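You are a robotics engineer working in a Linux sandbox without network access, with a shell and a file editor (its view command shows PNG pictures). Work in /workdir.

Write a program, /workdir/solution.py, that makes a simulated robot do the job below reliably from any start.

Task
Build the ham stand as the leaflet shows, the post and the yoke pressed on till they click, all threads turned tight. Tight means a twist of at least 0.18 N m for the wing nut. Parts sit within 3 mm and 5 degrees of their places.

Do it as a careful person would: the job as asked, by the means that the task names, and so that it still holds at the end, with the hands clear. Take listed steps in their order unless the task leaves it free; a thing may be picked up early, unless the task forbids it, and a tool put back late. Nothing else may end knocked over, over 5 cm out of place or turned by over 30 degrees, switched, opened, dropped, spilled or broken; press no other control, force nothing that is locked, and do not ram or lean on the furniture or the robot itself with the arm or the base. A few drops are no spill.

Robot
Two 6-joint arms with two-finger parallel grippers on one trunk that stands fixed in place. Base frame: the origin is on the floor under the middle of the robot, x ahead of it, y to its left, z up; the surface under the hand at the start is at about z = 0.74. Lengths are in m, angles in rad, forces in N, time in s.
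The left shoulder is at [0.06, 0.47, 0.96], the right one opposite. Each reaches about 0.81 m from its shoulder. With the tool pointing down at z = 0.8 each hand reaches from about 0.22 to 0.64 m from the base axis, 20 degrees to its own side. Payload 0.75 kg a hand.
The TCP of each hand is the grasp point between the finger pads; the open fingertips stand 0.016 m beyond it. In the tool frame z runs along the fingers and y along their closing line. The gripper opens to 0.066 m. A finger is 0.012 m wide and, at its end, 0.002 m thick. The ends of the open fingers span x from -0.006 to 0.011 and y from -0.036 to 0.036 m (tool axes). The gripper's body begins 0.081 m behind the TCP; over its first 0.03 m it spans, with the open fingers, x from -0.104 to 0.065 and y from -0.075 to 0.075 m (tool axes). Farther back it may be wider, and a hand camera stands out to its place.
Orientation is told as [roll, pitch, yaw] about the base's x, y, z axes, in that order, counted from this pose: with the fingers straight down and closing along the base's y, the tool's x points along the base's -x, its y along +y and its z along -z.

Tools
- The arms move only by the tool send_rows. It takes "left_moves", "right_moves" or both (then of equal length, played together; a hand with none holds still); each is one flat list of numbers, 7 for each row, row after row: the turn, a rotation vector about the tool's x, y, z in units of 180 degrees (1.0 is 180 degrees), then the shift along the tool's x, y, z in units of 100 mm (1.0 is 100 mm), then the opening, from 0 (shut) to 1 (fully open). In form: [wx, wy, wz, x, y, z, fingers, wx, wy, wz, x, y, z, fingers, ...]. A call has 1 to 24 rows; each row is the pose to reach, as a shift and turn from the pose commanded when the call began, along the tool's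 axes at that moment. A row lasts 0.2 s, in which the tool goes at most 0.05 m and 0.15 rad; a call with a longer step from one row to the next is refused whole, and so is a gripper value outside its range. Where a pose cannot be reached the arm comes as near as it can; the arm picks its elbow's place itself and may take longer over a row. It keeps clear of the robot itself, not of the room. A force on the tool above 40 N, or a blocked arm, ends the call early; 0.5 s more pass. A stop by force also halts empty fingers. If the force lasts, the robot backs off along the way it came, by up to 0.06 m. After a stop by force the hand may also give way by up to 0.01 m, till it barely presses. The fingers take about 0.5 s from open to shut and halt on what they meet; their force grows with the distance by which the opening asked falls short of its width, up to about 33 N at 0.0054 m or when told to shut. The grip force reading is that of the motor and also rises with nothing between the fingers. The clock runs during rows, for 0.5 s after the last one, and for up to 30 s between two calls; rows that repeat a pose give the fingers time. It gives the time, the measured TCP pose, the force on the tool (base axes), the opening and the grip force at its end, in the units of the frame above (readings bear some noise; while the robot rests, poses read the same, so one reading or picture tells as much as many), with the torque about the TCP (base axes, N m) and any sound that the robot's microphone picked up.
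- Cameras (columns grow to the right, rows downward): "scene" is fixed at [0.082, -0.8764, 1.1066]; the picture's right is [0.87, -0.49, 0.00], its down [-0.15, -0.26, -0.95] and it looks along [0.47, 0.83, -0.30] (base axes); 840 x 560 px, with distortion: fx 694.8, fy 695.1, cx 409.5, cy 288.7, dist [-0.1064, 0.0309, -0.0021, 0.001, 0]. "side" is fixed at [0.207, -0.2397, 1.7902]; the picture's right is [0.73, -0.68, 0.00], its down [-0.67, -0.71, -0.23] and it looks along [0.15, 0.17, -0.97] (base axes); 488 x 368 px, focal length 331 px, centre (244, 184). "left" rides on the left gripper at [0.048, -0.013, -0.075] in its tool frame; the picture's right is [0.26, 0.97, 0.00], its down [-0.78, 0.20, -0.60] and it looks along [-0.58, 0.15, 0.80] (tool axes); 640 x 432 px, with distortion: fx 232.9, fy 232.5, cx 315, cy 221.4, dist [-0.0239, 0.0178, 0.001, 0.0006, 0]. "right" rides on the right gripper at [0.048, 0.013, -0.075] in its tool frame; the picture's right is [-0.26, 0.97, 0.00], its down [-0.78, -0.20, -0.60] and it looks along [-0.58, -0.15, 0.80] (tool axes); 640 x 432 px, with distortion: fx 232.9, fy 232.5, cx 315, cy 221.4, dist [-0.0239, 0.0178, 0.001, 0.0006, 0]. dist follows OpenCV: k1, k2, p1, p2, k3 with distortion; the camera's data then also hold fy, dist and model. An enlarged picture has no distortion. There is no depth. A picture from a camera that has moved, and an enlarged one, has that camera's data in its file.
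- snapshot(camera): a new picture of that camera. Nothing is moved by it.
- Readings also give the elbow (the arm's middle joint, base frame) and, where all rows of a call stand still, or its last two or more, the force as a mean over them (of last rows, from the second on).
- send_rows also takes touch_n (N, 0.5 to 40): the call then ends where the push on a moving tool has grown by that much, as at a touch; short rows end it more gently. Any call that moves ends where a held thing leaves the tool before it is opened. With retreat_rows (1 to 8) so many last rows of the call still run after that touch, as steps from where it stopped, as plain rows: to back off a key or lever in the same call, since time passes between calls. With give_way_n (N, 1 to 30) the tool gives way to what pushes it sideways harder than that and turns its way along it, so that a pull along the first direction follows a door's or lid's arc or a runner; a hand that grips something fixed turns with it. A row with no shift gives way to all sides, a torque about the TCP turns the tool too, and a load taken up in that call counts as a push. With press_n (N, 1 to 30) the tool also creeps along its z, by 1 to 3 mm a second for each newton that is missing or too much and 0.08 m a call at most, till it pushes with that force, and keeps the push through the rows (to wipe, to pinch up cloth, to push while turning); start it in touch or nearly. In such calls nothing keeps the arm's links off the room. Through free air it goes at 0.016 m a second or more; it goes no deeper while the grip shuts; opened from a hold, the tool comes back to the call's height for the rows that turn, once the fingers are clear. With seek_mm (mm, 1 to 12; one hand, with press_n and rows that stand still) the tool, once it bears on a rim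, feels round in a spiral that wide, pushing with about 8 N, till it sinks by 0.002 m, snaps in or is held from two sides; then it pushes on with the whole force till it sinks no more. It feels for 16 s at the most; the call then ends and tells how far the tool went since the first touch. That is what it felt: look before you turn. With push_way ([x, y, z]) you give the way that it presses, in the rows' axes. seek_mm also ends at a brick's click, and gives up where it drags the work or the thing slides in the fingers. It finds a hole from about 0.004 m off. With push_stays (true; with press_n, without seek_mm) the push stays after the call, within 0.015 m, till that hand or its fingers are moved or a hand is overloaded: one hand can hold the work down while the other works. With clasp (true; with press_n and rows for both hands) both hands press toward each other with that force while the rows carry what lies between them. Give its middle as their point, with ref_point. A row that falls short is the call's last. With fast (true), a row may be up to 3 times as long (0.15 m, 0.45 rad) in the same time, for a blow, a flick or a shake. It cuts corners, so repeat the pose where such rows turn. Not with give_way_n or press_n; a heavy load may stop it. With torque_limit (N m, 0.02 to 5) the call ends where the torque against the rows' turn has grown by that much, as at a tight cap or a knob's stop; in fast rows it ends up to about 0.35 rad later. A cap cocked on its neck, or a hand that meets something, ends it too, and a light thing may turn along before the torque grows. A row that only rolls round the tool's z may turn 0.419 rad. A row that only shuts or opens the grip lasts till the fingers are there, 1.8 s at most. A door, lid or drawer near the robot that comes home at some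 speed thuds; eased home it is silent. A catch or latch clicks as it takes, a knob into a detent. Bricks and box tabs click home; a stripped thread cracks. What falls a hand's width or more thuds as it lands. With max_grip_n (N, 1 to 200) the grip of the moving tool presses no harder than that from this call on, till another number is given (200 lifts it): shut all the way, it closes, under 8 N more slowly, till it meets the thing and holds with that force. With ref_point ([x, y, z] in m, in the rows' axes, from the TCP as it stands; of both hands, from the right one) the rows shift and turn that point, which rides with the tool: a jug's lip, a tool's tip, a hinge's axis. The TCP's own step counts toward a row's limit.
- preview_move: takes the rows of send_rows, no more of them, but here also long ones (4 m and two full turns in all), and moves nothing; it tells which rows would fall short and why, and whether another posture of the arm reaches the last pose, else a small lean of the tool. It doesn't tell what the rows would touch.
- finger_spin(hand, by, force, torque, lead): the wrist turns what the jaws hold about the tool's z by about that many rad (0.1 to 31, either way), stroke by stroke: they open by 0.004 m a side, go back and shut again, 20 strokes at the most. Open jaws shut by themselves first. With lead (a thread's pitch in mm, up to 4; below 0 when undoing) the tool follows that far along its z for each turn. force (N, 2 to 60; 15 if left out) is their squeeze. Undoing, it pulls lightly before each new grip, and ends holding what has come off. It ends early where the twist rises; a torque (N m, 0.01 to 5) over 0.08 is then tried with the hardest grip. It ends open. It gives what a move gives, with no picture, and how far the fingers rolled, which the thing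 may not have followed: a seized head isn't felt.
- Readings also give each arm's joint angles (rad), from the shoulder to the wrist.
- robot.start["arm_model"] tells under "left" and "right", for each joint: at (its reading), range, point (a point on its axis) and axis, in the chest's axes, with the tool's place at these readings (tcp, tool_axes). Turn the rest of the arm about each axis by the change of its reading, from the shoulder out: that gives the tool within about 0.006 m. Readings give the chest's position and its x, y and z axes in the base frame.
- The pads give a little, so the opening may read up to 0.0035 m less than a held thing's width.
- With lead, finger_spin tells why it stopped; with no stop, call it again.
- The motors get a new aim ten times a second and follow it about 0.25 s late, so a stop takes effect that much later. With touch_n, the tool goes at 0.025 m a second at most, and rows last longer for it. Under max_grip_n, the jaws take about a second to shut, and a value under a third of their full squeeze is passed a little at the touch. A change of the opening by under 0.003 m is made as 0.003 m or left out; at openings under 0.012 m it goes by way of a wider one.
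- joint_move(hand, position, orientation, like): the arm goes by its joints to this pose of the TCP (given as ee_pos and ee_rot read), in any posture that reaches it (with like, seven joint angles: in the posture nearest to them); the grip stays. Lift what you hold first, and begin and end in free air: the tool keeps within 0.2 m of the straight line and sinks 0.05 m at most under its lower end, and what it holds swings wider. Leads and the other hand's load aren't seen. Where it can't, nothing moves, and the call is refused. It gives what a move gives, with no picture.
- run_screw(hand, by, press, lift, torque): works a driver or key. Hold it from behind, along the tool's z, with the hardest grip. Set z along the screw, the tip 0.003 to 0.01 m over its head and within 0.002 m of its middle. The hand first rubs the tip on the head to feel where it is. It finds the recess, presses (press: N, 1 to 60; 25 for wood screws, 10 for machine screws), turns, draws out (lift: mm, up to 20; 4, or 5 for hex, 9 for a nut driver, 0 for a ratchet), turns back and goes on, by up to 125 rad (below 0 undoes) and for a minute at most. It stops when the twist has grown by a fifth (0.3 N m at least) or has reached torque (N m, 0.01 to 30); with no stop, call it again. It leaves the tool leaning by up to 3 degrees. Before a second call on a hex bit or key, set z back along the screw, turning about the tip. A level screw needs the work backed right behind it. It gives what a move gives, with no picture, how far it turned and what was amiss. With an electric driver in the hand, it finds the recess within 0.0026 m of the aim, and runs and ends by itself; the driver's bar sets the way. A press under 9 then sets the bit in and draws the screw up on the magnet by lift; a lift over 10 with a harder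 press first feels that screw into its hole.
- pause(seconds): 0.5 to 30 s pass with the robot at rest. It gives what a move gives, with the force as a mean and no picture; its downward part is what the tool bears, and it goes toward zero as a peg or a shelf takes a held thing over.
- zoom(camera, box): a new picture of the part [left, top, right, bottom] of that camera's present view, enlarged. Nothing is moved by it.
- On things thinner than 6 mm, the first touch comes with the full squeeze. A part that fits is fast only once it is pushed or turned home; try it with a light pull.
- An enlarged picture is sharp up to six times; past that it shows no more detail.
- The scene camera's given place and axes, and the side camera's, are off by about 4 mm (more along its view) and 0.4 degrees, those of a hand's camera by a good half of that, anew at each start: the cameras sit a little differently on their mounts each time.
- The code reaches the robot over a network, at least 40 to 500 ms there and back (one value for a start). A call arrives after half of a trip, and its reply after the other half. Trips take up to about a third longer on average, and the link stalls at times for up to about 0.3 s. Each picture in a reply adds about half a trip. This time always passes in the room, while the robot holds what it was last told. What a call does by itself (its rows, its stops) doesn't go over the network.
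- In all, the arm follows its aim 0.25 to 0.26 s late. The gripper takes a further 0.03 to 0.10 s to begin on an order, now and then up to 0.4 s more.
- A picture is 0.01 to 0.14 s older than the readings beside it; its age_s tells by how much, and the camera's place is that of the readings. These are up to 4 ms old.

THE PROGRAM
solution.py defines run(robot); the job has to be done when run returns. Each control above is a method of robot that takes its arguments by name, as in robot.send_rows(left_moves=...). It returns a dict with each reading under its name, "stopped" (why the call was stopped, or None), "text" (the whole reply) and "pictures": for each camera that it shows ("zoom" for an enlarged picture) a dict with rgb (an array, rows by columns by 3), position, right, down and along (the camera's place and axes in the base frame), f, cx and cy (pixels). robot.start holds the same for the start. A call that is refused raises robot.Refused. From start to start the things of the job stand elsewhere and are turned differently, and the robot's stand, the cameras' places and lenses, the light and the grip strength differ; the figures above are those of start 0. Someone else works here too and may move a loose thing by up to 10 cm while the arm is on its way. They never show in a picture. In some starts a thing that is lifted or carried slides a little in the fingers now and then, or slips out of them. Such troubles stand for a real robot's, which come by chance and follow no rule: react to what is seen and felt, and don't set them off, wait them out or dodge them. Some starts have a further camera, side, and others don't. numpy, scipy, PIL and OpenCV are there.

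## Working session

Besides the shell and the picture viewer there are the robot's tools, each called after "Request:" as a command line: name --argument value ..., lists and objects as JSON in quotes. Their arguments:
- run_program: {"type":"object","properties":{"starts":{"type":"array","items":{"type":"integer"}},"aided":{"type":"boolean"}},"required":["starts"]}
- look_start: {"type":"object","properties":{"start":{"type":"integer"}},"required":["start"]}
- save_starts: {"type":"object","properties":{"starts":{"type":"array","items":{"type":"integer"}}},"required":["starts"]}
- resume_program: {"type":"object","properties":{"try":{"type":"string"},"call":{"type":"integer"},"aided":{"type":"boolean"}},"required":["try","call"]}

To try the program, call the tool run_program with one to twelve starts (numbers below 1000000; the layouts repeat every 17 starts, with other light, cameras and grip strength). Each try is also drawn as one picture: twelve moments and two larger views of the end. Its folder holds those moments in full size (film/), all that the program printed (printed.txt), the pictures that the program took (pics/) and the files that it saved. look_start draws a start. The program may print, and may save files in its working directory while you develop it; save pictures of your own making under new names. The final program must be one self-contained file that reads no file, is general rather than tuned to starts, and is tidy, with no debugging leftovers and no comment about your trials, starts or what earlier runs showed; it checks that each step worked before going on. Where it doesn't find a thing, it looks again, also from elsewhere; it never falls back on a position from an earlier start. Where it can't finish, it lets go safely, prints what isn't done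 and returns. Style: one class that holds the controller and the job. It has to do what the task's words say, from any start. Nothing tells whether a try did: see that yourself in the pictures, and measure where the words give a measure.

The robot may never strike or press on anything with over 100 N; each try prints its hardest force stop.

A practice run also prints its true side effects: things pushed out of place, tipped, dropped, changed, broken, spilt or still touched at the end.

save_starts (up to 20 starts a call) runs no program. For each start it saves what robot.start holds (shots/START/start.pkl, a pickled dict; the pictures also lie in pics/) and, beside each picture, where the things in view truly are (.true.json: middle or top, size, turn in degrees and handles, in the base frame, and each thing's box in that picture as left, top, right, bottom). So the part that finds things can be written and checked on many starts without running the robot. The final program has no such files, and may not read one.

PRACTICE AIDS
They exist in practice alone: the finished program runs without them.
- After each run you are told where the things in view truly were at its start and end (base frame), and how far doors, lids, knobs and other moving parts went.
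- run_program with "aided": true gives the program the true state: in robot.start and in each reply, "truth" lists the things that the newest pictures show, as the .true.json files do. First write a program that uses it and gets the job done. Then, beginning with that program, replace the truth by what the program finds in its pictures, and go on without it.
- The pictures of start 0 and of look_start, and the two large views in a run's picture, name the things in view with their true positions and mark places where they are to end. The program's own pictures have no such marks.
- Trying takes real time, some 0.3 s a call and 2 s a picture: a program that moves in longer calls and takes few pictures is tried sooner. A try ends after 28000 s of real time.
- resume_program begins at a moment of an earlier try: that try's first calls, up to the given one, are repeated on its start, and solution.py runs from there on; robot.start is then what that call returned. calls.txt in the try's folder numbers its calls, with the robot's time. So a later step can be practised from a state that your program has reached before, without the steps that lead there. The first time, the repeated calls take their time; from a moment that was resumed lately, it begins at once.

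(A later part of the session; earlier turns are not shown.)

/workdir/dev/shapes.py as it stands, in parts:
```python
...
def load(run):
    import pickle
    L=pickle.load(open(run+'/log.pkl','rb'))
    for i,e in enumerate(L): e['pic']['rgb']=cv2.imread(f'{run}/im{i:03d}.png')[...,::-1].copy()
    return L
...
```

```bash
cd /workdir; cat dev/shapes.py; cat dev/par.json; cat dev/kin.py; cat dev/t7.py; cat solution.py
```

```text
from geo import *
import json,os
PAR=dict(
 board=dict(L=380,W=160,H=24,px=-100,pd=10,ph=25,mx=135,ml=18.6,mw=40.6,bx=93,bl=30.6,bw=18.6),
 ring=dict(D=42,H=8.6,d=11.5),
 cradle=dict(W=42,a=17,b=51,h0=12,t=3,h1=37,D=34,tx=1.8),
 post=dict(H=140,a=28,b=50,tl=20,ta=18,tb=40,ul=14,ua=14,ub=24,c=1.5),
 brace=dict(x0=-28,x1=28,x2=-16,h=80,h1=12,t=18,tl=19,tx=0,tw=30,c=1.5),
 yoke=dict(t=32,b0=28,b1=56,h1=28,h2=50,r=28,zc=50,sy=42,sd=8,sh=22,ma=14.6,mb=24.6),
 bar=dict(a=26,b=112,H=14,sy=42,d=10),
 nut=dict(D=20,H=11,d=8,t=3.6,x0=8,z0=3,x1=19.5,z1=13,z2=21,x3=17.5,z3=23,x4=12,x5=7))
if os.path.exists('/workdir/dev/par.json'):
    for k,v in json.load(open('/workdir/dev/par.json')).items(): PAR[k].update(v)
def rect(z,a,b,x=0): return stack((z,a,b,x))[[0,1,3,2]]
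def shape(n,par=None):
    p=Bag(**(par or PAR[n])); U=(0,0,1); Dn=(0,0,-1)
    if n=='board': return [stack((-p.H,p.L,p.W),(0,p.L,p.W)),lathe((0,p.pd),(p.ph-1,p.pd),(p.ph,p.pd-2),x=p.px,n=24)],[(rect(0,p.ml,p.mw,p.mx),U),(rect(0,p.bl,p.bw,p.bx),U)]
    if n=='ring': return [lathe((0,p.D),(p.H,p.D),n=48)],[(lathe((p.H,p.d),n=24),U),(lathe((0,p.d),n=24),Dn)]
    if n=='cradle': return [lathe((0,p.D),(p.h0,p.D)),stack((p.h0,p.W,2*p.a+2),(p.h0+p.t,p.W,2*p.a))]+[prism([(s*(p.a+1),p.h0),(s*p.a,p.h0+p.t),(s*p.b,p.h1+2.3),(s*(p.b+p.tx),p.h1)],p.W,0) for s in(-1,1)],[]
    if n=='post': return [stack((0,p.a-2*p.e,p.b-2*p.e),(p.e,p.a,p.b-2*p.e),(p.e,p.a-2*p.e,p.b),(p.H-p.e,p.a,p.b-2*p.e),(p.H-p.e,p.a-2*p.e,p.b),(p.H,p.a-2*p.e,p.b-2*p.e)),stack((0,p.ta,p.tb),(p.c-p.tl,p.ta,p.tb),(-p.tl,p.ta-2*p.c,p.tb-2*p.c)),stack((p.H,p.ua,p.ub),(p.H+p.ul-p.c,p.ua,p.ub),(p.H+p.ul,p.ua-2*p.c,p.ub-2*p.c))],[]
    if n=='brace': return [prism([(-p.x0,0),(-p.x0,p.h),(-p.x2,p.h),(-p.x1,p.h1),(-p.x1,0)],p.t,1),stack((0,p.tw,p.t,p.tx),(p.c-p.tl,p.tw,p.t,p.tx),(-p.tl,p.tw-2*p.c,p.t-2*p.c,p.tx))],[]
    if n=='yoke':
        a=np.linspace(0,1,7)*np.arccos(np.clip((p.zc-p.h2)/p.r,-1,1)); arc=np.c_[p.r*np.sin(a),p.zc-p.r*np.cos(a)]; S=[]
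        arc[-1,1]=p.h2
        for s in(-1,1):
            out=[[(0,0),(p.b0/2,0)],[(p.b0/2,0),(p.b0,0)],[(p.b0,0)],[(p.b0,0),(p.b1,p.h1)],[(p.b1,p.h1)],[(p.b1,p.h1),(p.b1,p.h2)]]
            for k in range(6): S.append(prism(np.r_[arc[k:k+2],out[k]]*[s,1],p.t,0))
            S.append(lathe((p.h2,p.sd),(p.h2+p.sh-1,p.sd),(p.h2+p.sh,p.sd-2),y=s*p.sy,n=20))
        return S,[(rect(0,p.ma,p.mb),Dn)]
    if n=='bar': return [stack((0,p.a,p.b),(p.H,p.a,p.b))],[(lathe((z,p.d),y=s*p.sy,n=24),u) for s in(-1,1) for z,u in((p.H,U),(0,Dn))]
    if n=='nut': return [lathe((0,p.D),(p.H,p.D))]+[prism(np.array([(p.x0,p.z0),(p.x1,p.z1),(p.x1,p.z2),(p.x3,p.z3),(p.x4,p.z3),(p.x5,p.H)])*[s,1],p.t,1) for s in(-1,1)],[(lathe((p.H,p.d),n=20),U)]
FIL=dict(board=.5,ring=.5,cradle=0,post=0,brace=.8,yoke=.5,bar=.5,nut=.5)
def model(n): return build(*shape(n),step=1.5 if n=='board' else .8,fillet=FIL[n])
NAMES=dict(board='ham stand board',ring='glide ring',cradle='swivel cradle',post='wooden post',brace='wooden brace',yoke='hoof yoke',bar='clamp bar',nut='wing nut')
def truth_poses(n,t,m):
    """candidate poses"""
    c=(m.V.min(0)+m.V.max(0))/2; Z=rz(np.radians(t['yaw']))
    if t['tilt']<45: Rs=[Z]
    else: Rs=[rz(k*np.pi/2)@Z@A for k in range(4) for A in([rx(np.pi/2),rx(-np.pi/2)] if n=='brace' else [ry(np.pi/2)])]
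    out=[]
    for R in Rs:
        T=frame(np.array(t['centre'])-R@c,R); T[2,3]+=.74-apply(T,m.V)[:,2].min(); out.append(T)
    return out
def load(run):
    import pickle
    L=pickle.load(open(run+'/log.pkl','rb'))
    for i,e in enumerate(L): e['pic']['rgb']=cv2.imread(f'{run}/im{i:03d}.png')[...,::-1].copy()
    return L
def mount(h):
    s=SIGN[h]; a=np.array([-.578,-.1525*s,.8017]); a/=np.linalg.norm(a); r=np.cross([0,0,1.],a); r/=np.linalg.norm(r); r*=np.sign(r[1])
    return frame([.048,.013*s,-.075],np.c_[r,np.cross(a,r),a])
def fingers(gap):
    blade=[(8.6,.37,17.5),(-1.3,.37,17.5),(8.6,2.1,17.5),(-1.3,2.1,17.5),(20.1,4.65,-36.6),(20.1,23.6,-36.6),(-22.8,5.8,-51.4),(-22.8,23.9,-51.4),(20.1,5.8,-51.4),(20.1,23.9,-51.4)]
    a=np.arange(12)*np.pi/6
    S=[np.array(blade),np.array([(21+8.5*np.cos(t),y,-50.6+8.5*np.sin(t)) for t in a for y in(4.5,25.4)]),np.array([(x,y,z) for x in(-22,20) for y in(5.8,24.5) for z in(-51,-85)])]
    return [(V+[0,gap*500,0])*[1,s,1] for s in(-1,1) for V in S]
{"board": {"L": 380.0143660477415, "W": 159.9761171045387, "H": 24.24023607184073, "px": -89.96196247495003, "pd": 9.87170155029916, "ph": 23.23353566913192, "mx": 140.036426397861, "ml": 19.089481274177604, "mw": 39.130370087537905, "bx": 94.50955007466779, "bl": 35.10924115009485, "bw": 19.26705780603016}, "ring": {"D": 42.021079226209196, "H": 8.46864054041431, "d": 11.065106766892548}, "cradle": {"W": 41.884132421884345, "a": 18.71914233698183, "b": 50.83846001438208, "h0": 13.893627091782353, "t": 2.8228669511891264, "h1": 36.87988986272186, "D": 38.43183343892461, "tx": 1.3664638234167161}, "post": {"H": 140.41011858638885, "a": 26.468545677401014, "b": 49.88107736867283, "tl": 19.469528863567874, "ta": 18.217220358389905, "tb": 38.26237009829905, "ul": 15.690588282498304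, "ua": 13.936474192726859, "ub": 24.21658670810153, "c": 1.4621609840085852, "e": 0.011230395139557476}, "brace": {"x0": -27.945499437112552, "x1": 27.94157314795373, "x2": -14.084613252710795, "h": 80.2469666259846, "h1": 14.094404303981957, "t": 17.975003486425265, "tl": 19.19458608965438, "tx": -3.027354804648972, "tw": 34.38321033293938, "c": 1.514478242927237}, "yoke": {"t": 31.812908342594316, "b0": 30.123720719078115, "b1": 55.98655637637887, "h1": 24.054245467937818, "h2": 49.88166007113996, "r": 27.07781883734427, "zc": 49.742875907608514, "sy": 42.05396490594686, "sd": 7.858137001850382, "sh": 22.285645302633174, "ma": 14.12321348323136, "mb": 24.70193404718478}, "bar": {"a": 25.96148932223019, "b": 111.99984828380347, "H": 13.905345598685468, "sy": 42.01115575564011, "d": 9.722662740711987}, "nut": {"D": 19.907969777422462, "H": 12.176981917044435, "d": 9, "t": 3.906779859911389, "x0": 9.8, "z0": 1.2, "x1": 19.70455752902352, "z1": 10.981301446896726, "z2": 20.388903632622604, "x3": 17.46921152075359, "z3": 22.967983990391943, "x4": 11.548544973234149, "x5": 6.625017755431291}}import numpy as np
from scipy.spatial.transform import Rotation
def rx(a): c,s=np.cos(a),np.sin(a); return np.array([[1,0,0],[0,c,-s],[0,s,c]])
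def ry(a): c,s=np.cos(a),np.sin(a); return np.array([[c,0,s],[0,1,0],[-s,0,c]])
def rz(a): c,s=np.cos(a),np.sin(a); return np.array([[c,-s,0],[s,c,0],[0,0,1]])
DOWN=np.diag([-1.,1,-1])
SIGN={'left':-1,'right':1}
def joints(r,h):
    q=np.array(r[h+'_joint angles'])[[0,1,3,4,5,6]]; q[[0,3,5]]*=SIGN[h]; return q
def shoulder(h): return np.array([.06,-.47*SIGN[h],.96])
def fk(h,q):
    A=rz(q[0]); e=shoulder(h)+A@ry(q[1])@[.06,0,.3]; B=A@ry(q[1]+q[2]); w=e+B@[0,0,.3]
    R=B@rz(q[3])@ry(q[4])@rz(q[5]); return w+R[:,2]*.1997,R
def ik(h,p,R):
    w=p-R[:,2]*.1997-shoulder(h); q0=np.arctan2(w[1],w[0]); d=np.linalg.norm(w); a=np.hypot(.06,.3)
    if d>a+.3: return None
    g=np.arccos((d*d-a*a-.09)/(2*a*.3)); u=np.arctan2(np.hypot(w[0],w[1]),w[2])-np.arctan2(.3*np.sin(g),a+.3*np.cos(g))
    q1=u-np.arctan2(.06,.3); q2=u+g-q1
    M=(rz(q0)@ry(q1+q2)).T@R
    return np.array([q0,q1,q2,np.arctan2(M[1,2],M[0,2]),np.arccos(np.clip(M[2,2],-1,1)),np.arctan2(M[2,1],-M[2,0])])
def pose(r,h): return np.array(r[h+'_ee_pos']),Rotation.from_euler('xyz',r[h+'_ee_rot']).as_matrix()@DOWN
from geo import *
import pickle,glob
np.set_printoptions(linewidth=200,suppress=True)
def chain(h,q):
    S=shoulder(h); A=rz(q[0]); e=S+A@ry(q[1])@[.06,0,.3]; B=A@ry(q[1]+q[2]); w=e+B@[0,0,.3]; C=B@rz(q[3]); R=C@ry(q[4])@rz(q[5])
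    ax=np.array([[0,0,1],A[:,1],A[:,1],B[:,2],C[:,1],R[:,2]]); pt=np.array([S,S,e,w,w,w]); p=w+R[:,2]*.1997
    M=[(1,(S+e)/2,.8),(2,(e+w)/2,.7),(5,w+R[:,2]*.08,.85)]
    tau=np.array([sum(m*ax[j]@np.cross(c-pt[j],[0,0,-9.81]) for k,c,m in M if k>=j) for j in range(6)])
    return np.r_[np.cross(ax,p-pt).T,ax.T],tau
for f in sorted(glob.glob('../runs/007*/log.pkl')):
    L=pickle.load(open(f,'rb'))
    for h in SIGN:
        D=[]; prev=None
        for Q,G,n,hold,r in L:
            q=ik(h,*pose(r,h)); J,t=chain(h,q)
            if prev is not None: D.append((G[h]-q,q-prev,t,J.T@np.r_[r[h+'_force'],r[h+'_ft_torque']],[hold]*6,q-joints(r,h)))
            prev=q
        D=np.array(D); print(f,h,'q-joints',(D[:,5].mean(0)*1e3).round(1),(D[:,5].std(0)*1e3).round(1))
        for j in range(6):
            e,dq,t,tm,hold,_=D[:,:,j].T; k=(abs(dq)>.01)&(hold==0); s=np.sign(dq)
            A=np.c_[np.ones(len(e)),s,t-t.mean(),s*(abs(t)-abs(t).mean())]; x=np.linalg.solve(A[k].T@A[k]+1e-6*np.eye(4),A[k].T@e[k]); res=e[k]-A[k]@x
            y=np.linalg.lstsq(A[:,:1]*[0,1]+np.c_[e,0*e],tm,rcond=None)[0]; i=np.flatnonzero(hold>0); i=i[k[i-1]]
            print('  j%d bias %.1f dead %.1f grav %.2f load %.2f res %.1f | tau %.2f kp %.1f t0 %.2f res %.1f | creep %.1f'%(j,*(x*1e3),res.std()*1e3,t.mean(),-y[0],y[1],(tm-y[0]*e-y[1]).std()/abs(y[0])*1e3,np.mean(dq[i]*s[i-1])*1e3))
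import sys; sys.path.insert(0,'/workdir/dev')
import numpy as np, pickle
from geo import *
def run(robot):
    rng=np.random.default_rng(0); log=[]; cmd={}; Q={}
    for h in SIGN:
        p=np.array([.36,-.3*SIGN[h],1.0]); r=robot.joint_move(hand=h,position=list(p),orientation=[0,0,0]); cmd[h]=frame(p,DOWN); Q[h]=ik(h,p,DOWN)
    def go(G,n,hold=0):
        a={}
        for h in SIGN:
            rows=[]
            for k in list(range(1,n+1))+[n]*hold:
                T=frame(*fk(h,Q[h]+(G[h]-Q[h])*k/n)); D=inv(cmd[h])@T
                rows+=list(Rotation.from_matrix(D[:3,:3]).as_rotvec()/np.pi)+list(D[:3,3]*10)+[1]
            a[h+'_moves']=rows
        r=robot.send_rows(**a)
        for h in SIGN: cmd[h]=frame(*fk(h,G[h]))
        log.append((dict(Q),dict(G),n,hold,{k:v for k,v in r.items() if k not in('pictures','truth')})); Q.update(G)
        if r['stopped']: print(r['stopped'])
    for c in range(7):
        C={}
        for h in SIGN:
            while True:
                p=np.array([rng.uniform(.3,.55),-SIGN[h]*rng.uniform(.17,.35),rng.uniform(.95,1.05)])
                R=Rotation.from_rotvec(np.r_[rng.uniform(-.6,.6,2),0]).as_matrix()@rz(rng.uniform(-1,1))@DOWN; q=ik(h,p,R)
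                if q is not None and q[2]>.6 and .5<q[4]<1.9 and abs(q[3])<1.2: break
            C[h]=q
        go(C,20)
        for k in range(12):
            go({h:C[h]+rng.choice([-1,1],6)*rng.uniform(.02,.06,6) for h in SIGN},4)
            if k%4==3: go(dict(Q),1,8)
    pickle.dump(log,open('log.pkl','wb'))
```

View /workdir/start0/pics/000_scene.png

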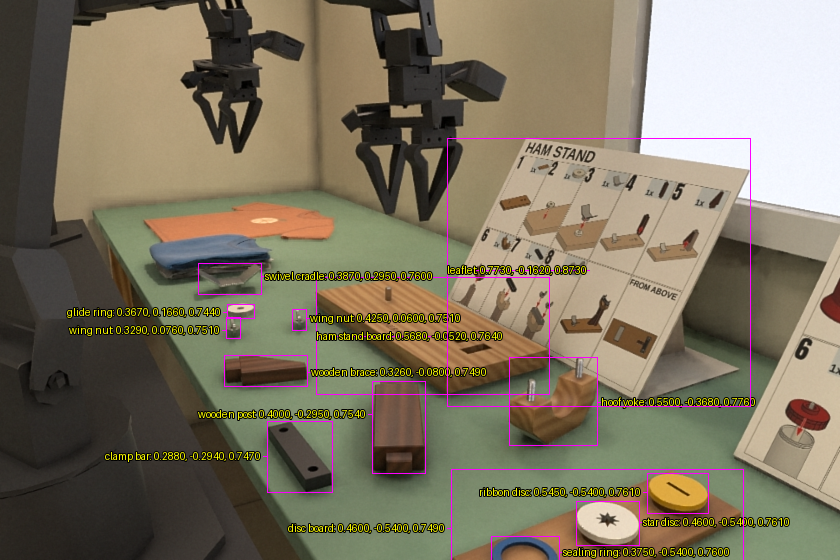

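```bash
cd /workdir; cat tab.py; python3 tab.py | cut -c1-260; ls shots/3 shots/3/pics; python3 -c "
import json;d=json.load(open('shots/3/pics/000_side.true.json'));print(type(d)); print(json.dumps(d)[:1800])"
```

```text
import json,glob,pickle
names=['ham stand board','glide ring','swivel cradle','wooden post','wooden brace','hoof yoke','clamp bar','wing nut','leaflet','disc board']
for s in range(17):
    T={}
    st=pickle.load(open(f'shots/{s}/start.pkl','rb'))
    for f in sorted(glob.glob(f'shots/{s}/pics/*.true.json')):
        for t in json.load(open(f))['things']:
            T[(t['name'],tuple(t['centre']))]=t
    out=[]
    for n in names:
        for k in sorted(T):
            t=T[k]
            if t['name']==n: out.append('%s %.2f,%.2f %d%s'%(n.split()[-1],t['centre'][0],t['centre'][1],t['yaw'],'L' if t['tilt'] else ''))
    print(s,'side' in st['pictures'],st['pictures']['scene']['position'].round(2),'|'.join(out))
0 True [ 0.08 -0.88  1.11] board 0.57,-0.05 -89|ring 0.37,0.17 39|cradle 0.39,0.29 -95|post 0.40,-0.29 -118L|brace 0.33,-0.08 -104L|yoke 0.55,-0.37 -77|bar 0.29,-0.29 -1|nut 0.33,0.08 80|nut 0.42,0.06 73|leaflet 0.77,-0.16 -91|board 0.46,-0.54 -90
1 True [0.26 0.88 1.27] board 0.56,0.00 -94|ring 0.55,0.28 139|cradle 0.44,0.27 -116|post 0.39,-0.11 -97L|brace 0.36,0.14 -76L|yoke 0.48,-0.28 -72L|bar 0.66,-0.31 -148|nut 0.31,0.39 -39|nut 0.38,0.04 76|board 0.46,-0.44 -90
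2 True [0.24 0.97 1.16] board 0.57,0.05 -92|ring 0.44,0.18 47|cradle 0.42,0.32 118|post 0.43,-0.09 -85L|brace 0.36,0.10 -94L|yoke 0.34,-0.03 156L|bar 0.61,-0.27 105|nut 0.33,0.33 -53|nut 0.41,0.45 -178|board 0.51,-0.39 -90
3 True [ 0.21 -0.88  1.14] board 0.61,-0.07 -90|ring 0.32,0.12 -98|cradle 0.40,0.26 -103|post 0.46,-0.11 80L|brace 0.45,0.13 -102L|yoke 0.43,-0.24 27L|bar 0.64,-0.35 165|nut 0.51,0.35 -102|nut 0.59,0.18 39|board 0.51,-0.49 -90
4 True [0.15 0.97 1.07] board 0.55,0.07 -99|ring 0.36,0.20 -178|cradle 0.40,0.41 -104|post 0.34,-0.07 -94L|brace 0.35,0.07 -88L|yoke 0.66,-0.27 95L|bar 0.37,-0.26 -100|nut 0.35,0.30 -158|nut 0.40,0.33 -79|board 0.46,-0.44 -90
5 True [0.16 0.88 1.21] board 0.56,0.04 -85|ring 0.53,0.32 -22|cradle 0.40,0.36 127|post 0.35,-0.13 -86L|brace 0.35,0.04 -117L|yoke 0.59,-0.27 -103L|bar 0.39,-0.29 -69|nut 0.34,0.26 162|nut 0.54,0.41 -141|board 0.46,-0.44 -90
6 True [0.14 1.26 1.2 ] board 0.62,0.09 -89|ring 0.65,0.42 -36|cradle 0.52,0.36 -63|post 0.49,-0.07 -93L|brace 0.43,0.10 -114L|yoke 0.60,-0.25 -172L|bar 0.39,-0.11 -34|nut 0.48,0.25 123|nut 0.53,0.45 -108|board 0.56,-0.39 -90
7 True [0.17 0.87 1.07] board 0.59,-0.11 -83|ring 0.54,0.19 70|cradle 0.40,0.11 158|post 0.40,-0.18 -82L|brace 0.41,-0.05 -87L|yoke 0.68,-0.41 -88L|bar 0.39,-0.37 -33|nut 0.41,0.33 163|nut 0.42,0.20 175
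8 True [0.06 0.9  1.11] board 0.59,0.10 -91|ring 0.49,0.46 21|cradle 0.38,0.23 -106|post 0.36,-0.05 -104L|brace 0.40,0.14 -81L|yoke 0.52,-0.18 -143L|bar 0.64,-0.25 3|nut 0.38,0.37 -82|nut 0.45,0.37 -98|board 0.51,-0.39 -90
9 True [0.16 0.88 1.08] board 0.55,-0.02 84|ring 0.33,0.37 -146|cradle 0.60,0.35 112|post 0.36,-0.12 -86L|brace 0.36,0.16 -124L|yoke 0.43,-0.29 134L|bar 0.67,-0.30 -89|nut 0.46,0.31 -98|nut 0.59,0.26 151
10 True [-0.08  1.12  1.43] board 0.58,0.06 -89|ring 0.35,0.21 -171|cradle 0.38,0.40 -176|post 0.44,-0.02 -103L|brace 0.43,0.12 -96L|yoke 0.56,-0.20 87L|bar 0.41,-0.29 -120|nut 0.46,0.27 88|nut 0.50,0.43 -74|board 0.51,-0.39 -90
11 True [0.14 0.88 1.22] board 0.56,0.07 -94|ring 0.31,0.40 -161|cradle 0.61,0.35 -12|post 0.35,-0.04 -116L|brace 0.37,0.15 -87L|yoke 0.56,-0.21 -93L|bar 0.35,-0.23 -91|nut 0.33,0.26 -167|nut 0.37,0.40 -52
12 True [-0.18 -0.48  1.21] board 0.55,0.18 -90|ring 0.30,0.30 -121|cradle 0.39,0.29 -4|post 0.35,0.03 -91L|brace 0.39,0.18 -85L|yoke 0.47,-0.09 -77L|bar 0.40,-0.23 -74|nut 0.38,0.45 25|nut 0.68,0.36 -178|board 0.46,-0.34 -90
13 True [ 0.22 -0.89  1.05] board 0.54,-0.04 -96|ring 0.49,0.23 175|cradle 0.35,0.13 -173|post 0.36,-0.21 -96L|brace 0.37,0.02 -95L|yoke 0.55,-0.33 18L|bar 0.44,-0.33 -10|nut 0.39,0.34 50|nut 0.44,0.24 -86|board 0.46,-0.49 -90
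14 True [-0.1   1.02  1.35] board 0.55,0.03 -87|ring 0.38,0.32 76|cradle 0.58,0.38 63|post 0.40,-0.09 -108L|brace 0.35,0.09 -98L|yoke 0.66,-0.25 -65L|bar 0.55,-0.34 -87|nut 0.39,0.25 39|nut 0.48,0.36 24|board 0.46,-0.44 -90
15 True [0.24 0.98 1.19] board 0.55,0.04 -88|ring 0.48,0.47 39|cradle 0.60,0.36 -146|post 0.39,-0.02 -77L|brace 0.33,0.14 -113L|yoke 0.37,-0.22 82L|bar 0.57,-0.24 128|nut 0.34,0.29 163|nut 0.50,0.30 -83|board 0.46,-0.39 -90
16 True [0.05 0.72 1.22] board 0.56,0.02 -87|ring 0.35,0.27 85|cradle 0.53,0.33 -132|post 0.34,-0.07 -114L|brace 0.37,0.08 -102L|yoke 0.51,-0.22 -83|bar 0.53,-0.34 -81|nut 0.40,0.38 133|nut 0.45,0.29 -88
shots/3:
pics
start.pkl

shots/3/pics:
000_left.json
000_left.png
000_left.true.json
000_right.json
000_right.png
000_right.true.json
000_scene.json
000_scene.png
000_scene.true.json
000_side.json
000_side.png
000_side.true.json
<class 'dict'>
{"time_s": 0.0, "things": [{"name": "ham stand board", "centre": [0.612, -0.068, 0.764], "size": [0.38, 0.16, 0.049], "yaw": -90.0, "tilt": 0, "foot_top_z": [0.74, 0.789], "box": [193, 111, 327, 177]}, {"name": "glide ring", "centre": [0.316, 0.121, 0.744], "size": [0.042, 0.042, 0.009], "yaw": -98.0, "tilt": 0, "foot_top_z": [0.74, 0.749], "box": [198, 242, 213, 258]}, {"name": "swivel cradle", "centre": [0.403, 0.264, 0.76], "size": [0.042, 0.105, 0.039], "yaw": -103.0, "tilt": 0, "foot_top_z": [0.74, 0.779], "box": [139, 205, 161, 242]}, {"name": "wooden brace", "centre": [0.446, 0.131, 0.749], "size": [0.056, 0.018, 0.099], "yaw": -102.0, "tilt": 90, "foot_top_z": [0.74, 0.758], "box": [186, 188, 210, 223]}, {"name": "clamp bar", "centre": [0.637, -0.352, 0.747], "size": [0.026, 0.112, 0.014], "yaw": 165.0, "tilt": 0, "foot_top_z": [0.74, 0.754], "box": [348, 122, 372, 135]}, {"name": "wooden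 post", "centre": [0.455, -0.111, 0.754], "size": [0.028, 0.05, 0.174], "yaw": 80.0, "tilt": 90, "foot_top_z": [0.74, 0.768], "box": [251, 182, 313, 203]}, {"name": "hoof yoke", "centre": [0.434, -0.242, 0.756], "size": [0.032, 0.112, 0.072], "yaw": 27.0, "tilt": 90, "foot_top_z": [0.74, 0.772], "box": [309, 181, 346, 212]}, {"name": "wing nut", "centre": [0.59, 0.185, 0.751], "size": [0.039, 0.02, 0.023], "yaw": 39.0, "tilt": 0, "foot_top_z": [0.74, 0.763], "box": [172, 157, 180, 165]}, {"name": "wing nut", "centre": [0.505, 0.35, 0.751], "size": [0.039, 0.02, 0.023], "yaw": -102.0, "tilt": 0, "foot_top_z": [0.74, 0.763], "box": [112, 191, 123, 197]}, {"name": "sealing ring", "centre": [0.425, -0.49, 0.76], "size": [0.05, 0.05, 0.004], "yaw": 90.0, "tilt": 0, "foot_top_z": [0.758, 0.762]}, {"name": "folded blue t-shirt", "centre": [0.45, 0.525, 0.771], "size": [0.189, 0.229, 0.
```

```bash
cd /workdir; cat dev/t6.py; cat dev/t8.py | head -50; python3 -c "import numpy,scipy,cv2;print(numpy.__version__,scipy.__version__,cv2.__version__)"; python3 --version; python3 -c "import numba" ; ls runs/005_start3 | head -30; ls runs/004_start0 | wc -l
```

```text
from shapes import *
import pickle
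np.set_printoptions(linewidth=200,suppress=True)
from scipy.optimize import least_squares
out=pickle.load(open('cal.pkl','rb'))
def chain(h,q):
    S=shoulder(h); A=rz(q[0]); e=S+A@ry(q[1])@[.06,0,.3]; B=A@ry(q[1]+q[2]); w=e+B@[0,0,.3]; C=B@rz(q[3]); R=C@ry(q[4])@rz(q[5])
    ax=np.array([[0,0,1],A[:,1],A[:,1],B[:,2],C[:,1],R[:,2]]); pt=np.array([S,S,e,w,w,w]); p=w+R[:,2]*.1997
    M=[(1,(S+e)/2,.8),(2,(e+w)/2,.7),(5,w+R[:,2]*.08,.85)]
    tau=np.array([sum(m*ax[j]@np.cross(c-pt[j],[0,0,-9.81]) for k,c,m in M if k>=j) for j in range(6)])
    return np.r_[np.cross(ax,p-pt).T,ax.T],tau
W=np.r_[[1e3]*3,[200]*3]
for key,rows in out.items():
    h=key[1]; D=[]
    for tool,true,q,sc,sd,tg,F in rows:
        q=ik(h,tool[:3,3],tool[:3,:3]) if q[4]>0 else q
        J,tau=chain(h,q); e=offset(tool,true); D.append((J,tau,e,tool[:3,:3],q))
    print(key)
    for name,basis in dict(off=lambda J,t,R,q:J,grav=lambda J,t,R,q:np.c_[J,(J*t)[:,1:5]],
        tool=lambda J,t,R,q:np.c_[J,(J*t)[:,1:5],np.r_[R,0*R],np.r_[0*R,R],np.eye(6)],
        sin=lambda J,t,R,q:np.c_[J,(J*t)[:,1:5],np.r_[R,0*R],np.r_[0*R,R],np.eye(6),J*np.sin(q),J*np.cos(q)]).items():
        A=np.concatenate([basis(J,t,R,q)*W[:,None] for J,t,e,R,q in D]); b=np.concatenate([d[2]*W for d in D]); w=np.ones(len(b))
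        for _ in range(8): x=np.linalg.solve((A.T*w)@A+np.eye(A.shape[1])/.03**2,(A.T*w)@b); r=b-A@x; w=np.repeat(1/(1+(r.reshape(-1,6)**2).mean(1)/9),6)
        print('  ',name,'res',(np.median(abs(r.reshape(-1,6)/W),0)*1.48*np.r_[[1e3]*3,[57.3]*3]).round(2),(x[:10]*57.3).round(2))
from shapes import *
import pickle
np.set_printoptions(linewidth=200,suppress=True)
def box(x0,x1,y,z0,z1): return np.array([(x,s*y,z) for x in(x0,x1) for s in(-1,1) for z in(z0,z1)],float)
def hand(gap): return fingers(gap)+[box(-24,22,75,-96,-68),box(-24,36,45,-98,-92),box(-25,22,18,-135,-96),box(-25,25,28,-215,-135),
   prism([(-62,-135),(-52,-114),(-94,-88),(-105,-110)],46,1),box(40,64,22,-92,-68)]
ims=[]
for run in('005_start3','005_start16'):
  for e in load('/workdir/runs/'+run):
    if e['tag']==('right','gripper'):
        v=view_of(e['pic']); T=frame(*pose(e['r'],'right')); m=build(hand(.066),step=1); f=fit(v,build(fingers(.066)+hand(.066)[6:8],step=1),T,np.diag([.008]*3+[.04]*3)**2,rounds=4)
        ims.append(draw(v,[(m,f.T)])[40:540,130:730])
cv2.imwrite('/workdir/pics/a.png',np.vstack([np.hstack(ims[k*3:k*3+3]) for k in range(2)]))
M={n:model(n) for n in NAMES}; C={n:[] for n in NAMES}; G=[]
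def feat(rgb):
    L=np.log(rgb.astype(np.float32)+4); return np.dstack([L.mean(2),L[...,0]-L[...,1],L[...,1]-L[...,2]])
for s in range(17):
    st=pickle.load(open(f'../shots/{s}/start.pkl','rb'))
    for cam in('side','scene'):
        v=view_of(st['pictures'][cam]); F=feat(cv2.GaussianBlur(v.rgb,(0,0),.7)); g=(F[...,1]<-.08)&(F[...,2]>.08)&(F[...,0]>3.7); t0=np.median(F[g],0); G.append(np.r_[t0,np.percentile(F[g]-t0,[2,98],axis=0).T.ravel()])
        for t in json.load(open(f'../shots/{s}/pics/000_{cam}.true.json'))['things']:
            for n in NAMES:
                if NAMES[n]==t['name'] and cam=='side':
                    fs=[fit(v,M[n],T,np.diag([.005]*3+[.005,.005,.015])**2,rounds=1) for T in truth_poses(n,t,M[n])]; fs=[f for f in fs if f and f.score>.55]
                    if not fs: continue
                    f=max(fs,key=lambda f:f.score); mk=np.zeros(F.shape[:2],np.uint8)
                    for S in M[n].solids: cv2.fillConvexPoly(mk,cv2.convexHull(project(v,apply(f.T,S))[0].round().astype(np.int32)),1)
                    mk=cv2.erode(mk,np.ones((3,3)))>0; C[n].append(F[mk]-t0)
G=np.array(G); print(G.min(0).round(2),G.max(0).round(2),np.median(G,0).round(2),sep='\n')
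for n in C:
    if C[n]: print(n,len(C[n]),np.percentile(np.concatenate(C[n]),[5,25,50,75,95],axis=0).T.round(2).tolist())
2.3.5 1.16.1 4.12.0
Python 3.13.15
calls.txt
film
film.png
im000.png
im001.png
im002.png
im003.png
im004.png
im005.png
im006.png
im007.png
im008.png
im009.png
im010.png
im011.png
im012.png
im013.png
im014.png
im015.png
im016.png
im017.png
im018.png
im019.png
im020.png
im021.png
im022.png
im023.png
im024.png
im025.png
im026.png
75Traceback (most recent call last):
  File "<string>", line 1, in <module>
    import numba
ModuleNotFoundError: No module named 'numba'
```

```bash
cd /workdir/dev; python3 t6.py | grep -v "off\|sin"; python3 - <<'E'
from shapes import *
import pickle
for s in (0,5,9,12):
    st=pickle.load(open(f'../shots/{s}/start.pkl','rb')); print(st['chest position'],st['left_ee_pos'],st['right_ee_pos'])
print([k for k in st]); print([k for k in st['pictures']['left']])
ims=[]
for run in('005_start3','005_start16'):
    L=load('/workdir/runs/'+run); print([e['tag'] for e in L][:40])
    for e in L:
        if 'post' in str(e['tag']): ims.append(cv2.resize(((e['pic']['rgb'][...,::-1]/255.)**.6*255).astype(np.uint8),(640,432)))
print(len(ims)); cv2.imwrite('../pics/a.png',np.vstack([np.hstack(ims[:2]),np.hstack(ims[2:4])]))
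E
```

```text
('004_start0', 'left')
   grav res [1.62 2.84 2.61 0.48 0.36 0.28] [-1.56  2.08 -2.11  5.72  0.88 -6.77 -0.06  0.17 -0.95  0.81]
   tool res [1.26 0.67 1.69 0.19 0.25 0.16] [-1.91  0.89  0.32  5.    0.62 -3.7   0.   -0.02  0.31  0.34]
('004_start0', 'right')
   grav res [2.3  1.59 1.14 0.41 0.75 0.42] [ 1.47  0.92 -0.53 -3.83 -0.2   1.1  -0.04  0.03 -0.05 -0.04]
   tool res [0.61 0.54 0.61 0.13 0.15 0.08] [ 0.69 -0.24  0.33 -3.47 -0.08  0.28  0.02 -0.07  0.33  0.2 ]
('004_start13', 'left')
   grav res [1.61 0.76 1.04 0.23 0.47 0.13] [ 0.73 -0.08  0.95 -2.24 -0.35 -1.79 -0.   -0.16  0.35 -0.15]
   tool res [0.88 0.65 0.74 0.17 0.28 0.1 ] [ 0.49  0.24  0.73 -1.83 -0.26 -0.6  -0.01 -0.21  0.19  0.13]
('004_start13', 'right')
   grav res [1.02 1.53 0.76 0.24 0.27 0.21] [ 0.07  0.92 -0.15 -0.73  0.9  -0.63 -0.05 -0.06 -0.34  0.46]
   tool res [0.6  0.47 0.42 0.11 0.14 0.1 ] [ 0.2   0.24  0.48 -0.48  0.86 -0.14 -0.01 -0.09  0.    0.3 ]
('004_start4', 'left')
   grav res [1.19 1.5  1.05 0.42 0.29 0.39] [ 0.18  0.66  0.56 -0.55  0.14 -1.54 -0.05 -0.21  0.1   0.31]
   tool res [1.37 0.88 1.22 0.24 0.28 0.14] [-0.68 -0.06  0.62 -0.18  0.14 -0.95  0.01 -0.2   0.12  0.25]
('004_start4', 'right')
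   grav res [2.09 1.47 0.83 0.34 0.44 0.37] [ 0.39  0.14 -0.34 -0.45  0.25 -0.46  0.    0.09  0.17 -0.11]
   tool res [0.43 0.41 0.94 0.12 0.14 0.1 ] [-0.29  0.31 -0.52 -0.43  0.41 -0.69 -0.02  0.08  0.08 -0.11]
[-0.0, 0.0001, 0.9601] [0.3413, 0.0909, 1.0271] [0.4277, -0.264, 0.9825]
[-0.0, -0.0, 0.96] [0.3165, 0.1586, 1.0554] [0.339, -0.0949, 1.0058]
[0.0001, 0.0, 0.9599] [0.323, 0.1447, 1.0254] [0.2737, -0.0931, 1.0569]
[0.0001, -0.0001, 0.9598] [0.3676, 0.2772, 1.0512] [0.3488, -0.0432, 0.9975]
['stopped', 'text', 'clock', 'left_ee_pos', 'left_ee_rot', 'left_force', 'left_ft_torque', 'left_finger_gap', 'left_grip_force', 'left_joint angles', 'left_elbow', 'right_ee_pos', 'right_ee_rot', 'right_force', 'right_ft_torque', 'right_finger_gap', 'right_grip_force', 'right_joint angles', 'right_elbow', 'chest position', 'chest axes', 'pictures', 'arm_model']
['position', 'right', 'down', 'along', 'f', 'cx', 'cy', 'fy', 'dist', 'model', 'age_s', 'rgb']
[('scene', {'name': 'ham stand board', 'centre': [0.612, -0.068, 0.764], 'size': [0.38, 0.16, 0.049], 'yaw': -90.0, 'tilt': 0, 'foot_top_z': [0.74, 0.789]}), ('scene', {'name': 'ham stand board', 'centre': [0.612, -0.068, 0.764], 'size': [0.38, 0.16, 0.049], 'yaw': -90.0, 'tilt': 0, 'foot_top_z': [0.74, 0.789]}), ('scene', {'name': 'ham stand board', 'centre': [0.612, -0.068, 0.764], 'size': [0.38, 0.16, 0.049], 'yaw': -90.0, 'tilt': 0, 'foot_top_z': [0.74, 0.789]}), ('scene', {'name': 'glide ring', 'centre': [0.316, 0.121, 0.744], 'size': [0.042, 0.042, 0.009], 'yaw': -98.0, 'tilt': 0, 'foot_top_z': [0.74, 0.749]}), ('scene', {'name': 'swivel cradle', 'centre': [0.403, 0.264, 0.76], 'size': [0.042, 0.105, 0.039], 'yaw': -103.0, 'tilt': 0, 'foot_top_z': [0.74, 0.779]}), ('scene', {'name': 'wooden brace', 'centre': [0.446, 0.131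, 0.749], 'size': [0.056, 0.018, 0.099], 'yaw': -102.0, 'tilt': 90, 'foot_top_z': [0.74, 0.758]}), ('scene', {'name': 'clamp bar', 'centre': [0.637, -0.352, 0.747], 'size': [0.026, 0.112, 0.014], 'yaw': 165.0, 'tilt': 0, 'foot_top_z': [0.74, 0.754]}), ('scene', {'name': 'wooden post', 'centre': [0.455, -0.111, 0.754], 'size': [0.028, 0.05, 0.174], 'yaw': 80.0, 'tilt': 90, 'foot_top_z': [0.74, 0.768]}), ('scene', {'name': 'hoof yoke', 'centre': [0.434, -0.242, 0.756], 'size': [0.032, 0.112, 0.072], 'yaw': 27.0, 'tilt': 90, 'foot_top_z': [0.74, 0.772]}), ('scene', {'name': 'wing nut', 'centre': [0.59, 0.185, 0.751], 'size': [0.039, 0.02, 0.023], 'yaw': 39.0, 'tilt': 0, 'foot_top_z': [0.74, 0.763]}), ('scene', {'name': 'wing nut', 'centre': [0.505, 0.35, 0.751], 'size': [0.039, 0.02, 0.023], 'yaw': -102.0, 'tilt': 0, 'foot_top_z': [0.74, 0.763]}), ('side', {'name': 'ham stand board', 'centre': [0.612, -0.068, 0.764], 'size': [0.38, 0.16, 0.049], 'yaw': -90.0, 'tilt': 0, 'foot_top_z': [0.74, 0.789]}), ('side', {'name': 'ham stand board', 'centre': [0.612, -0.068, 0.764], 'size': [0.38, 0.16, 0.049], 'yaw': -90.0, 'tilt': 0, 'foot_top_z': [0.74, 0.789]}), ('side', {'name': 'ham stand board', 'centre': [0.612, -0.068, 0.764], 'size': [0.38, 0.16, 0.049], 'yaw': -90.0, 'tilt': 0, 'foot_top_z': [0.74, 0.789]}), ('side', {'name': 'glide ring', 'centre': [0.316, 0.121, 0.744], 'size': [0.042, 0.042, 0.009], 'yaw': -98.0, 'tilt': 0, 'foot_top_z': [0.74, 0.749]}), ('side', {'name': 'swivel cradle', 'centre': [0.403, 0.264, 0.76], 'size': [0.042, 0.105, 0.039], 'yaw': -103.0, 'tilt': 0, 'foot_top_z': [0.74, 0.779]}), ('side', {'name': 'wooden brace', 'centre': [0.446, 0.131, 0.749], 'size': [0.056, 0.018, 0.099], 'yaw': -102.0, 'tilt': 90, 'foot_top_z': [0.74, 0.758]}), ('side', {'name':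 'clamp bar', 'centre': [0.637, -0.352, 0.747], 'size': [0.026, 0.112, 0.014], 'yaw': 165.0, 'tilt': 0, 'foot_top_z': [0.74, 0.754]}), ('side', {'name': 'wooden post', 'centre': [0.455, -0.111, 0.754], 'size': [0.028, 0.05, 0.174], 'yaw': 80.0, 'tilt': 90, 'foot_top_z': [0.74, 0.768]}), ('side', {'name': 'hoof yoke', 'centre': [0.434, -0.242, 0.756], 'size': [0.032, 0.112, 0.072], 'yaw': 27.0, 'tilt': 90, 'foot_top_z': [0.74, 0.772]}), ('side', {'name': 'wing nut', 'centre': [0.59, 0.185, 0.751], 'size': [0.039, 0.02, 0.023], 'yaw': 39.0, 'tilt': 0, 'foot_top_z': [0.74, 0.763]}), ('side', {'name': 'wing nut', 'centre': [0.505, 0.35, 0.751], 'size': [0.039, 0.02, 0.023], 'yaw': -102.0, 'tilt': 0, 'foot_top_z': [0.74, 0.763]}), ('left', 'cal'), ('left', {'name': 'glide ring', 'centre': [0.316, 0.121, 0.744], 'size': [0.042, 0.042, 0.009], 'yaw': -98.0, 'tilt': 0, 'foot_top_z': [0.74, 0.749]}), ('left', 'cal'), ('left', {'name': 'glide ring', 'centre': [0.316, 0.121, 0.744], 'size': [0.042, 0.042, 0.009], 'yaw': -98.0, 'tilt': 0, 'foot_top_z': [0.74, 0.749]}), ('left', 'cal'), ('left', {'name': 'swivel cradle', 'centre': [0.403, 0.264, 0.76], 'size': [0.042, 0.105, 0.039], 'yaw': -103.0, 'tilt': 0, 'foot_top_z': [0.74, 0.779]}), ('left', 'cal'), ('left', {'name': 'swivel cradle', 'centre': [0.403, 0.264, 0.76], 'size': [0.042, 0.105, 0.039], 'yaw': -103.0, 'tilt': 0, 'foot_top_z': [0.74, 0.779]}), ('left', 'cal'), ('left', {'name': 'wooden brace', 'centre': [0.446, 0.131, 0.749], 'size': [0.056, 0.018, 0.099], 'yaw': -102.0, 'tilt': 90, 'foot_top_z': [0.74, 0.758]}), ('left', 'cal'), ('left', {'name': 'wooden brace', 'centre': [0.446, 0.131, 0.749], 'size': [0.056, 0.018, 0.099], 'yaw': -102.0, 'tilt': 90, 'foot_top_z': [0.74, 0.758]}), ('right', 'cal'), ('right', {'name':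 'clamp bar', 'centre': [0.637, -0.352, 0.747], 'size': [0.026, 0.112, 0.014], 'yaw': 165.0, 'tilt': 0, 'foot_top_z': [0.74, 0.754]}), ('right', 'cal'), ('right', {'name': 'clamp bar', 'centre': [0.637, -0.352, 0.747], 'size': [0.026, 0.112, 0.014], 'yaw': 165.0, 'tilt': 0, 'foot_top_z': [0.74, 0.754]}), ('right', 'cal'), ('right', {'name': 'wooden post', 'centre': [0.455, -0.111, 0.754], 'size': [0.028, 0.05, 0.174], 'yaw': 80.0, 'tilt': 90, 'foot_top_z': [0.74, 0.768]})]
[('scene', {'name': 'ham stand board', 'centre': [0.555, 0.023, 0.764], 'size': [0.38, 0.16, 0.049], 'yaw': -87.0, 'tilt': 0, 'foot_top_z': [0.74, 0.789]}), ('scene', {'name': 'ham stand board', 'centre': [0.555, 0.023, 0.764], 'size': [0.38, 0.16, 0.049], 'yaw': -87.0, 'tilt': 0, 'foot_top_z': [0.74, 0.789]}), ('scene', {'name': 'ham stand board', 'centre': [0.555, 0.023, 0.764], 'size': [0.38, 0.16, 0.049], 'yaw': -87.0, 'tilt': 0, 'foot_top_z': [0.74, 0.789]}), ('scene', {'name': 'glide ring', 'centre': [0.352, 0.268, 0.744], 'size': [0.042, 0.042, 0.009], 'yaw': 85.0, 'tilt': 0, 'foot_top_z': [0.74, 0.749]}), ('scene', {'name': 'swivel cradle', 'centre': [0.529, 0.326, 0.76], 'size': [0.042, 0.105, 0.039], 'yaw': -132.0, 'tilt': 0, 'foot_top_z': [0.74, 0.779]}), ('scene', {'name': 'wooden brace', 'centre': [0.373, 0.083, 0.749], 'size': [0.056, 0.018, 0.099], 'yaw': -102.0, 'tilt': 90, 'foot_top_z': [0.74, 0.758]}), ('scene', {'name': 'clamp bar', 'centre': [0.53, -0.343, 0.747], 'size': [0.026, 0.112, 0.014], 'yaw': -81.0, 'tilt': 0, 'foot_top_z': [0.74, 0.754]}), ('scene', {'name': 'wooden post', 'centre': [0.338, -0.068, 0.754], 'size': [0.028, 0.05, 0.174], 'yaw': -114.0, 'tilt': 90, 'foot_top_z': [0.74, 0.768]}), ('scene', {'name': 'hoof yoke', 'centre': [0.505, -0.222, 0.776], 'size': [0.032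, 0.112, 0.072], 'yaw': -83.0, 'tilt': 0, 'foot_top_z': [0.74, 0.812]}), ('scene', {'name': 'wing nut', 'centre': [0.445, 0.287, 0.751], 'size': [0.039, 0.02, 0.023], 'yaw': -88.0, 'tilt': 0, 'foot_top_z': [0.74, 0.763]}), ('scene', {'name': 'wing nut', 'centre': [0.397, 0.375, 0.751], 'size': [0.039, 0.02, 0.023], 'yaw': 133.0, 'tilt': 0, 'foot_top_z': [0.74, 0.763]}), ('side', {'name': 'ham stand board', 'centre': [0.555, 0.023, 0.764], 'size': [0.38, 0.16, 0.049], 'yaw': -87.0, 'tilt': 0, 'foot_top_z': [0.74, 0.789]}), ('side', {'name': 'ham stand board', 'centre': [0.555, 0.023, 0.764], 'size': [0.38, 0.16, 0.049], 'yaw': -87.0, 'tilt': 0, 'foot_top_z': [0.74, 0.789]}), ('side', {'name': 'ham stand board', 'centre': [0.555, 0.023, 0.764], 'size': [0.38, 0.16, 0.049], 'yaw': -87.0, 'tilt': 0, 'foot_top_z': [0.74, 0.789]}), ('side', {'name': 'glide ring', 'centre': [0.352, 0.268, 0.744], 'size': [0.042, 0.042, 0.009], 'yaw': 85.0, 'tilt': 0, 'foot_top_z': [0.74, 0.749]}), ('side', {'name': 'swivel cradle', 'centre': [0.529, 0.326, 0.76], 'size': [0.042, 0.105, 0.039], 'yaw': -132.0, 'tilt': 0, 'foot_top_z': [0.74, 0.779]}), ('side', {'name': 'wooden brace', 'centre': [0.373, 0.083, 0.749], 'size': [0.056, 0.018, 0.099], 'yaw': -102.0, 'tilt': 90, 'foot_top_z': [0.74, 0.758]}), ('side', {'name': 'clamp bar', 'centre': [0.53, -0.343, 0.747], 'size': [0.026, 0.112, 0.014], 'yaw': -81.0, 'tilt': 0, 'foot_top_z': [0.74, 0.754]}), ('side', {'name': 'wooden post', 'centre': [0.338, -0.068, 0.754], 'size': [0.028, 0.05, 0.174], 'yaw': -114.0, 'tilt': 90, 'foot_top_z': [0.74, 0.768]}), ('side', {'name': 'hoof yoke', 'centre': [0.505, -0.222, 0.776], 'size': [0.032, 0.112, 0.072], 'yaw': -83.0, 'tilt': 0, 'foot_top_z': [0.74, 0.812]}), ('side', {'name': 'wing nut', 'centre': [0.445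, 0.287, 0.751], 'size': [0.039, 0.02, 0.023], 'yaw': -88.0, 'tilt': 0, 'foot_top_z': [0.74, 0.763]}), ('side', {'name': 'wing nut', 'centre': [0.397, 0.375, 0.751], 'size': [0.039, 0.02, 0.023], 'yaw': 133.0, 'tilt': 0, 'foot_top_z': [0.74, 0.763]}), ('left', 'cal'), ('left', {'name': 'glide ring', 'centre': [0.352, 0.268, 0.744], 'size': [0.042, 0.042, 0.009], 'yaw': 85.0, 'tilt': 0, 'foot_top_z': [0.74, 0.749]}), ('left', 'cal'), ('left', {'name': 'glide ring', 'centre': [0.352, 0.268, 0.744], 'size': [0.042, 0.042, 0.009], 'yaw': 85.0, 'tilt': 0, 'foot_top_z': [0.74, 0.749]}), ('left', 'cal'), ('left', {'name': 'swivel cradle', 'centre': [0.529, 0.326, 0.76], 'size': [0.042, 0.105, 0.039], 'yaw': -132.0, 'tilt': 0, 'foot_top_z': [0.74, 0.779]}), ('left', 'cal'), ('left', {'name': 'swivel cradle', 'centre': [0.529, 0.326, 0.76], 'size': [0.042, 0.105, 0.039], 'yaw': -132.0, 'tilt': 0, 'foot_top_z': [0.74, 0.779]}), ('left', 'cal'), ('left', {'name': 'wooden brace', 'centre': [0.373, 0.083, 0.749], 'size': [0.056, 0.018, 0.099], 'yaw': -102.0, 'tilt': 90, 'foot_top_z': [0.74, 0.758]}), ('left', 'cal'), ('left', {'name': 'wooden brace', 'centre': [0.373, 0.083, 0.749], 'size': [0.056, 0.018, 0.099], 'yaw': -102.0, 'tilt': 90, 'foot_top_z': [0.74, 0.758]}), ('right', 'cal'), ('right', {'name': 'clamp bar', 'centre': [0.53, -0.343, 0.747], 'size': [0.026, 0.112, 0.014], 'yaw': -81.0, 'tilt': 0, 'foot_top_z': [0.74, 0.754]}), ('right', 'cal'), ('right', {'name': 'clamp bar', 'centre': [0.53, -0.343, 0.747], 'size': [0.026, 0.112, 0.014], 'yaw': -81.0, 'tilt': 0, 'foot_top_z': [0.74, 0.754]}), ('right', 'cal'), ('right', {'name': 'wooden post', 'centre': [0.338, -0.068, 0.754], 'size': [0.028, 0.05, 0.174], 'yaw': -114.0, 'tilt': 90, 'foot_top_z': [0.74, 0.768]})]
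8
```

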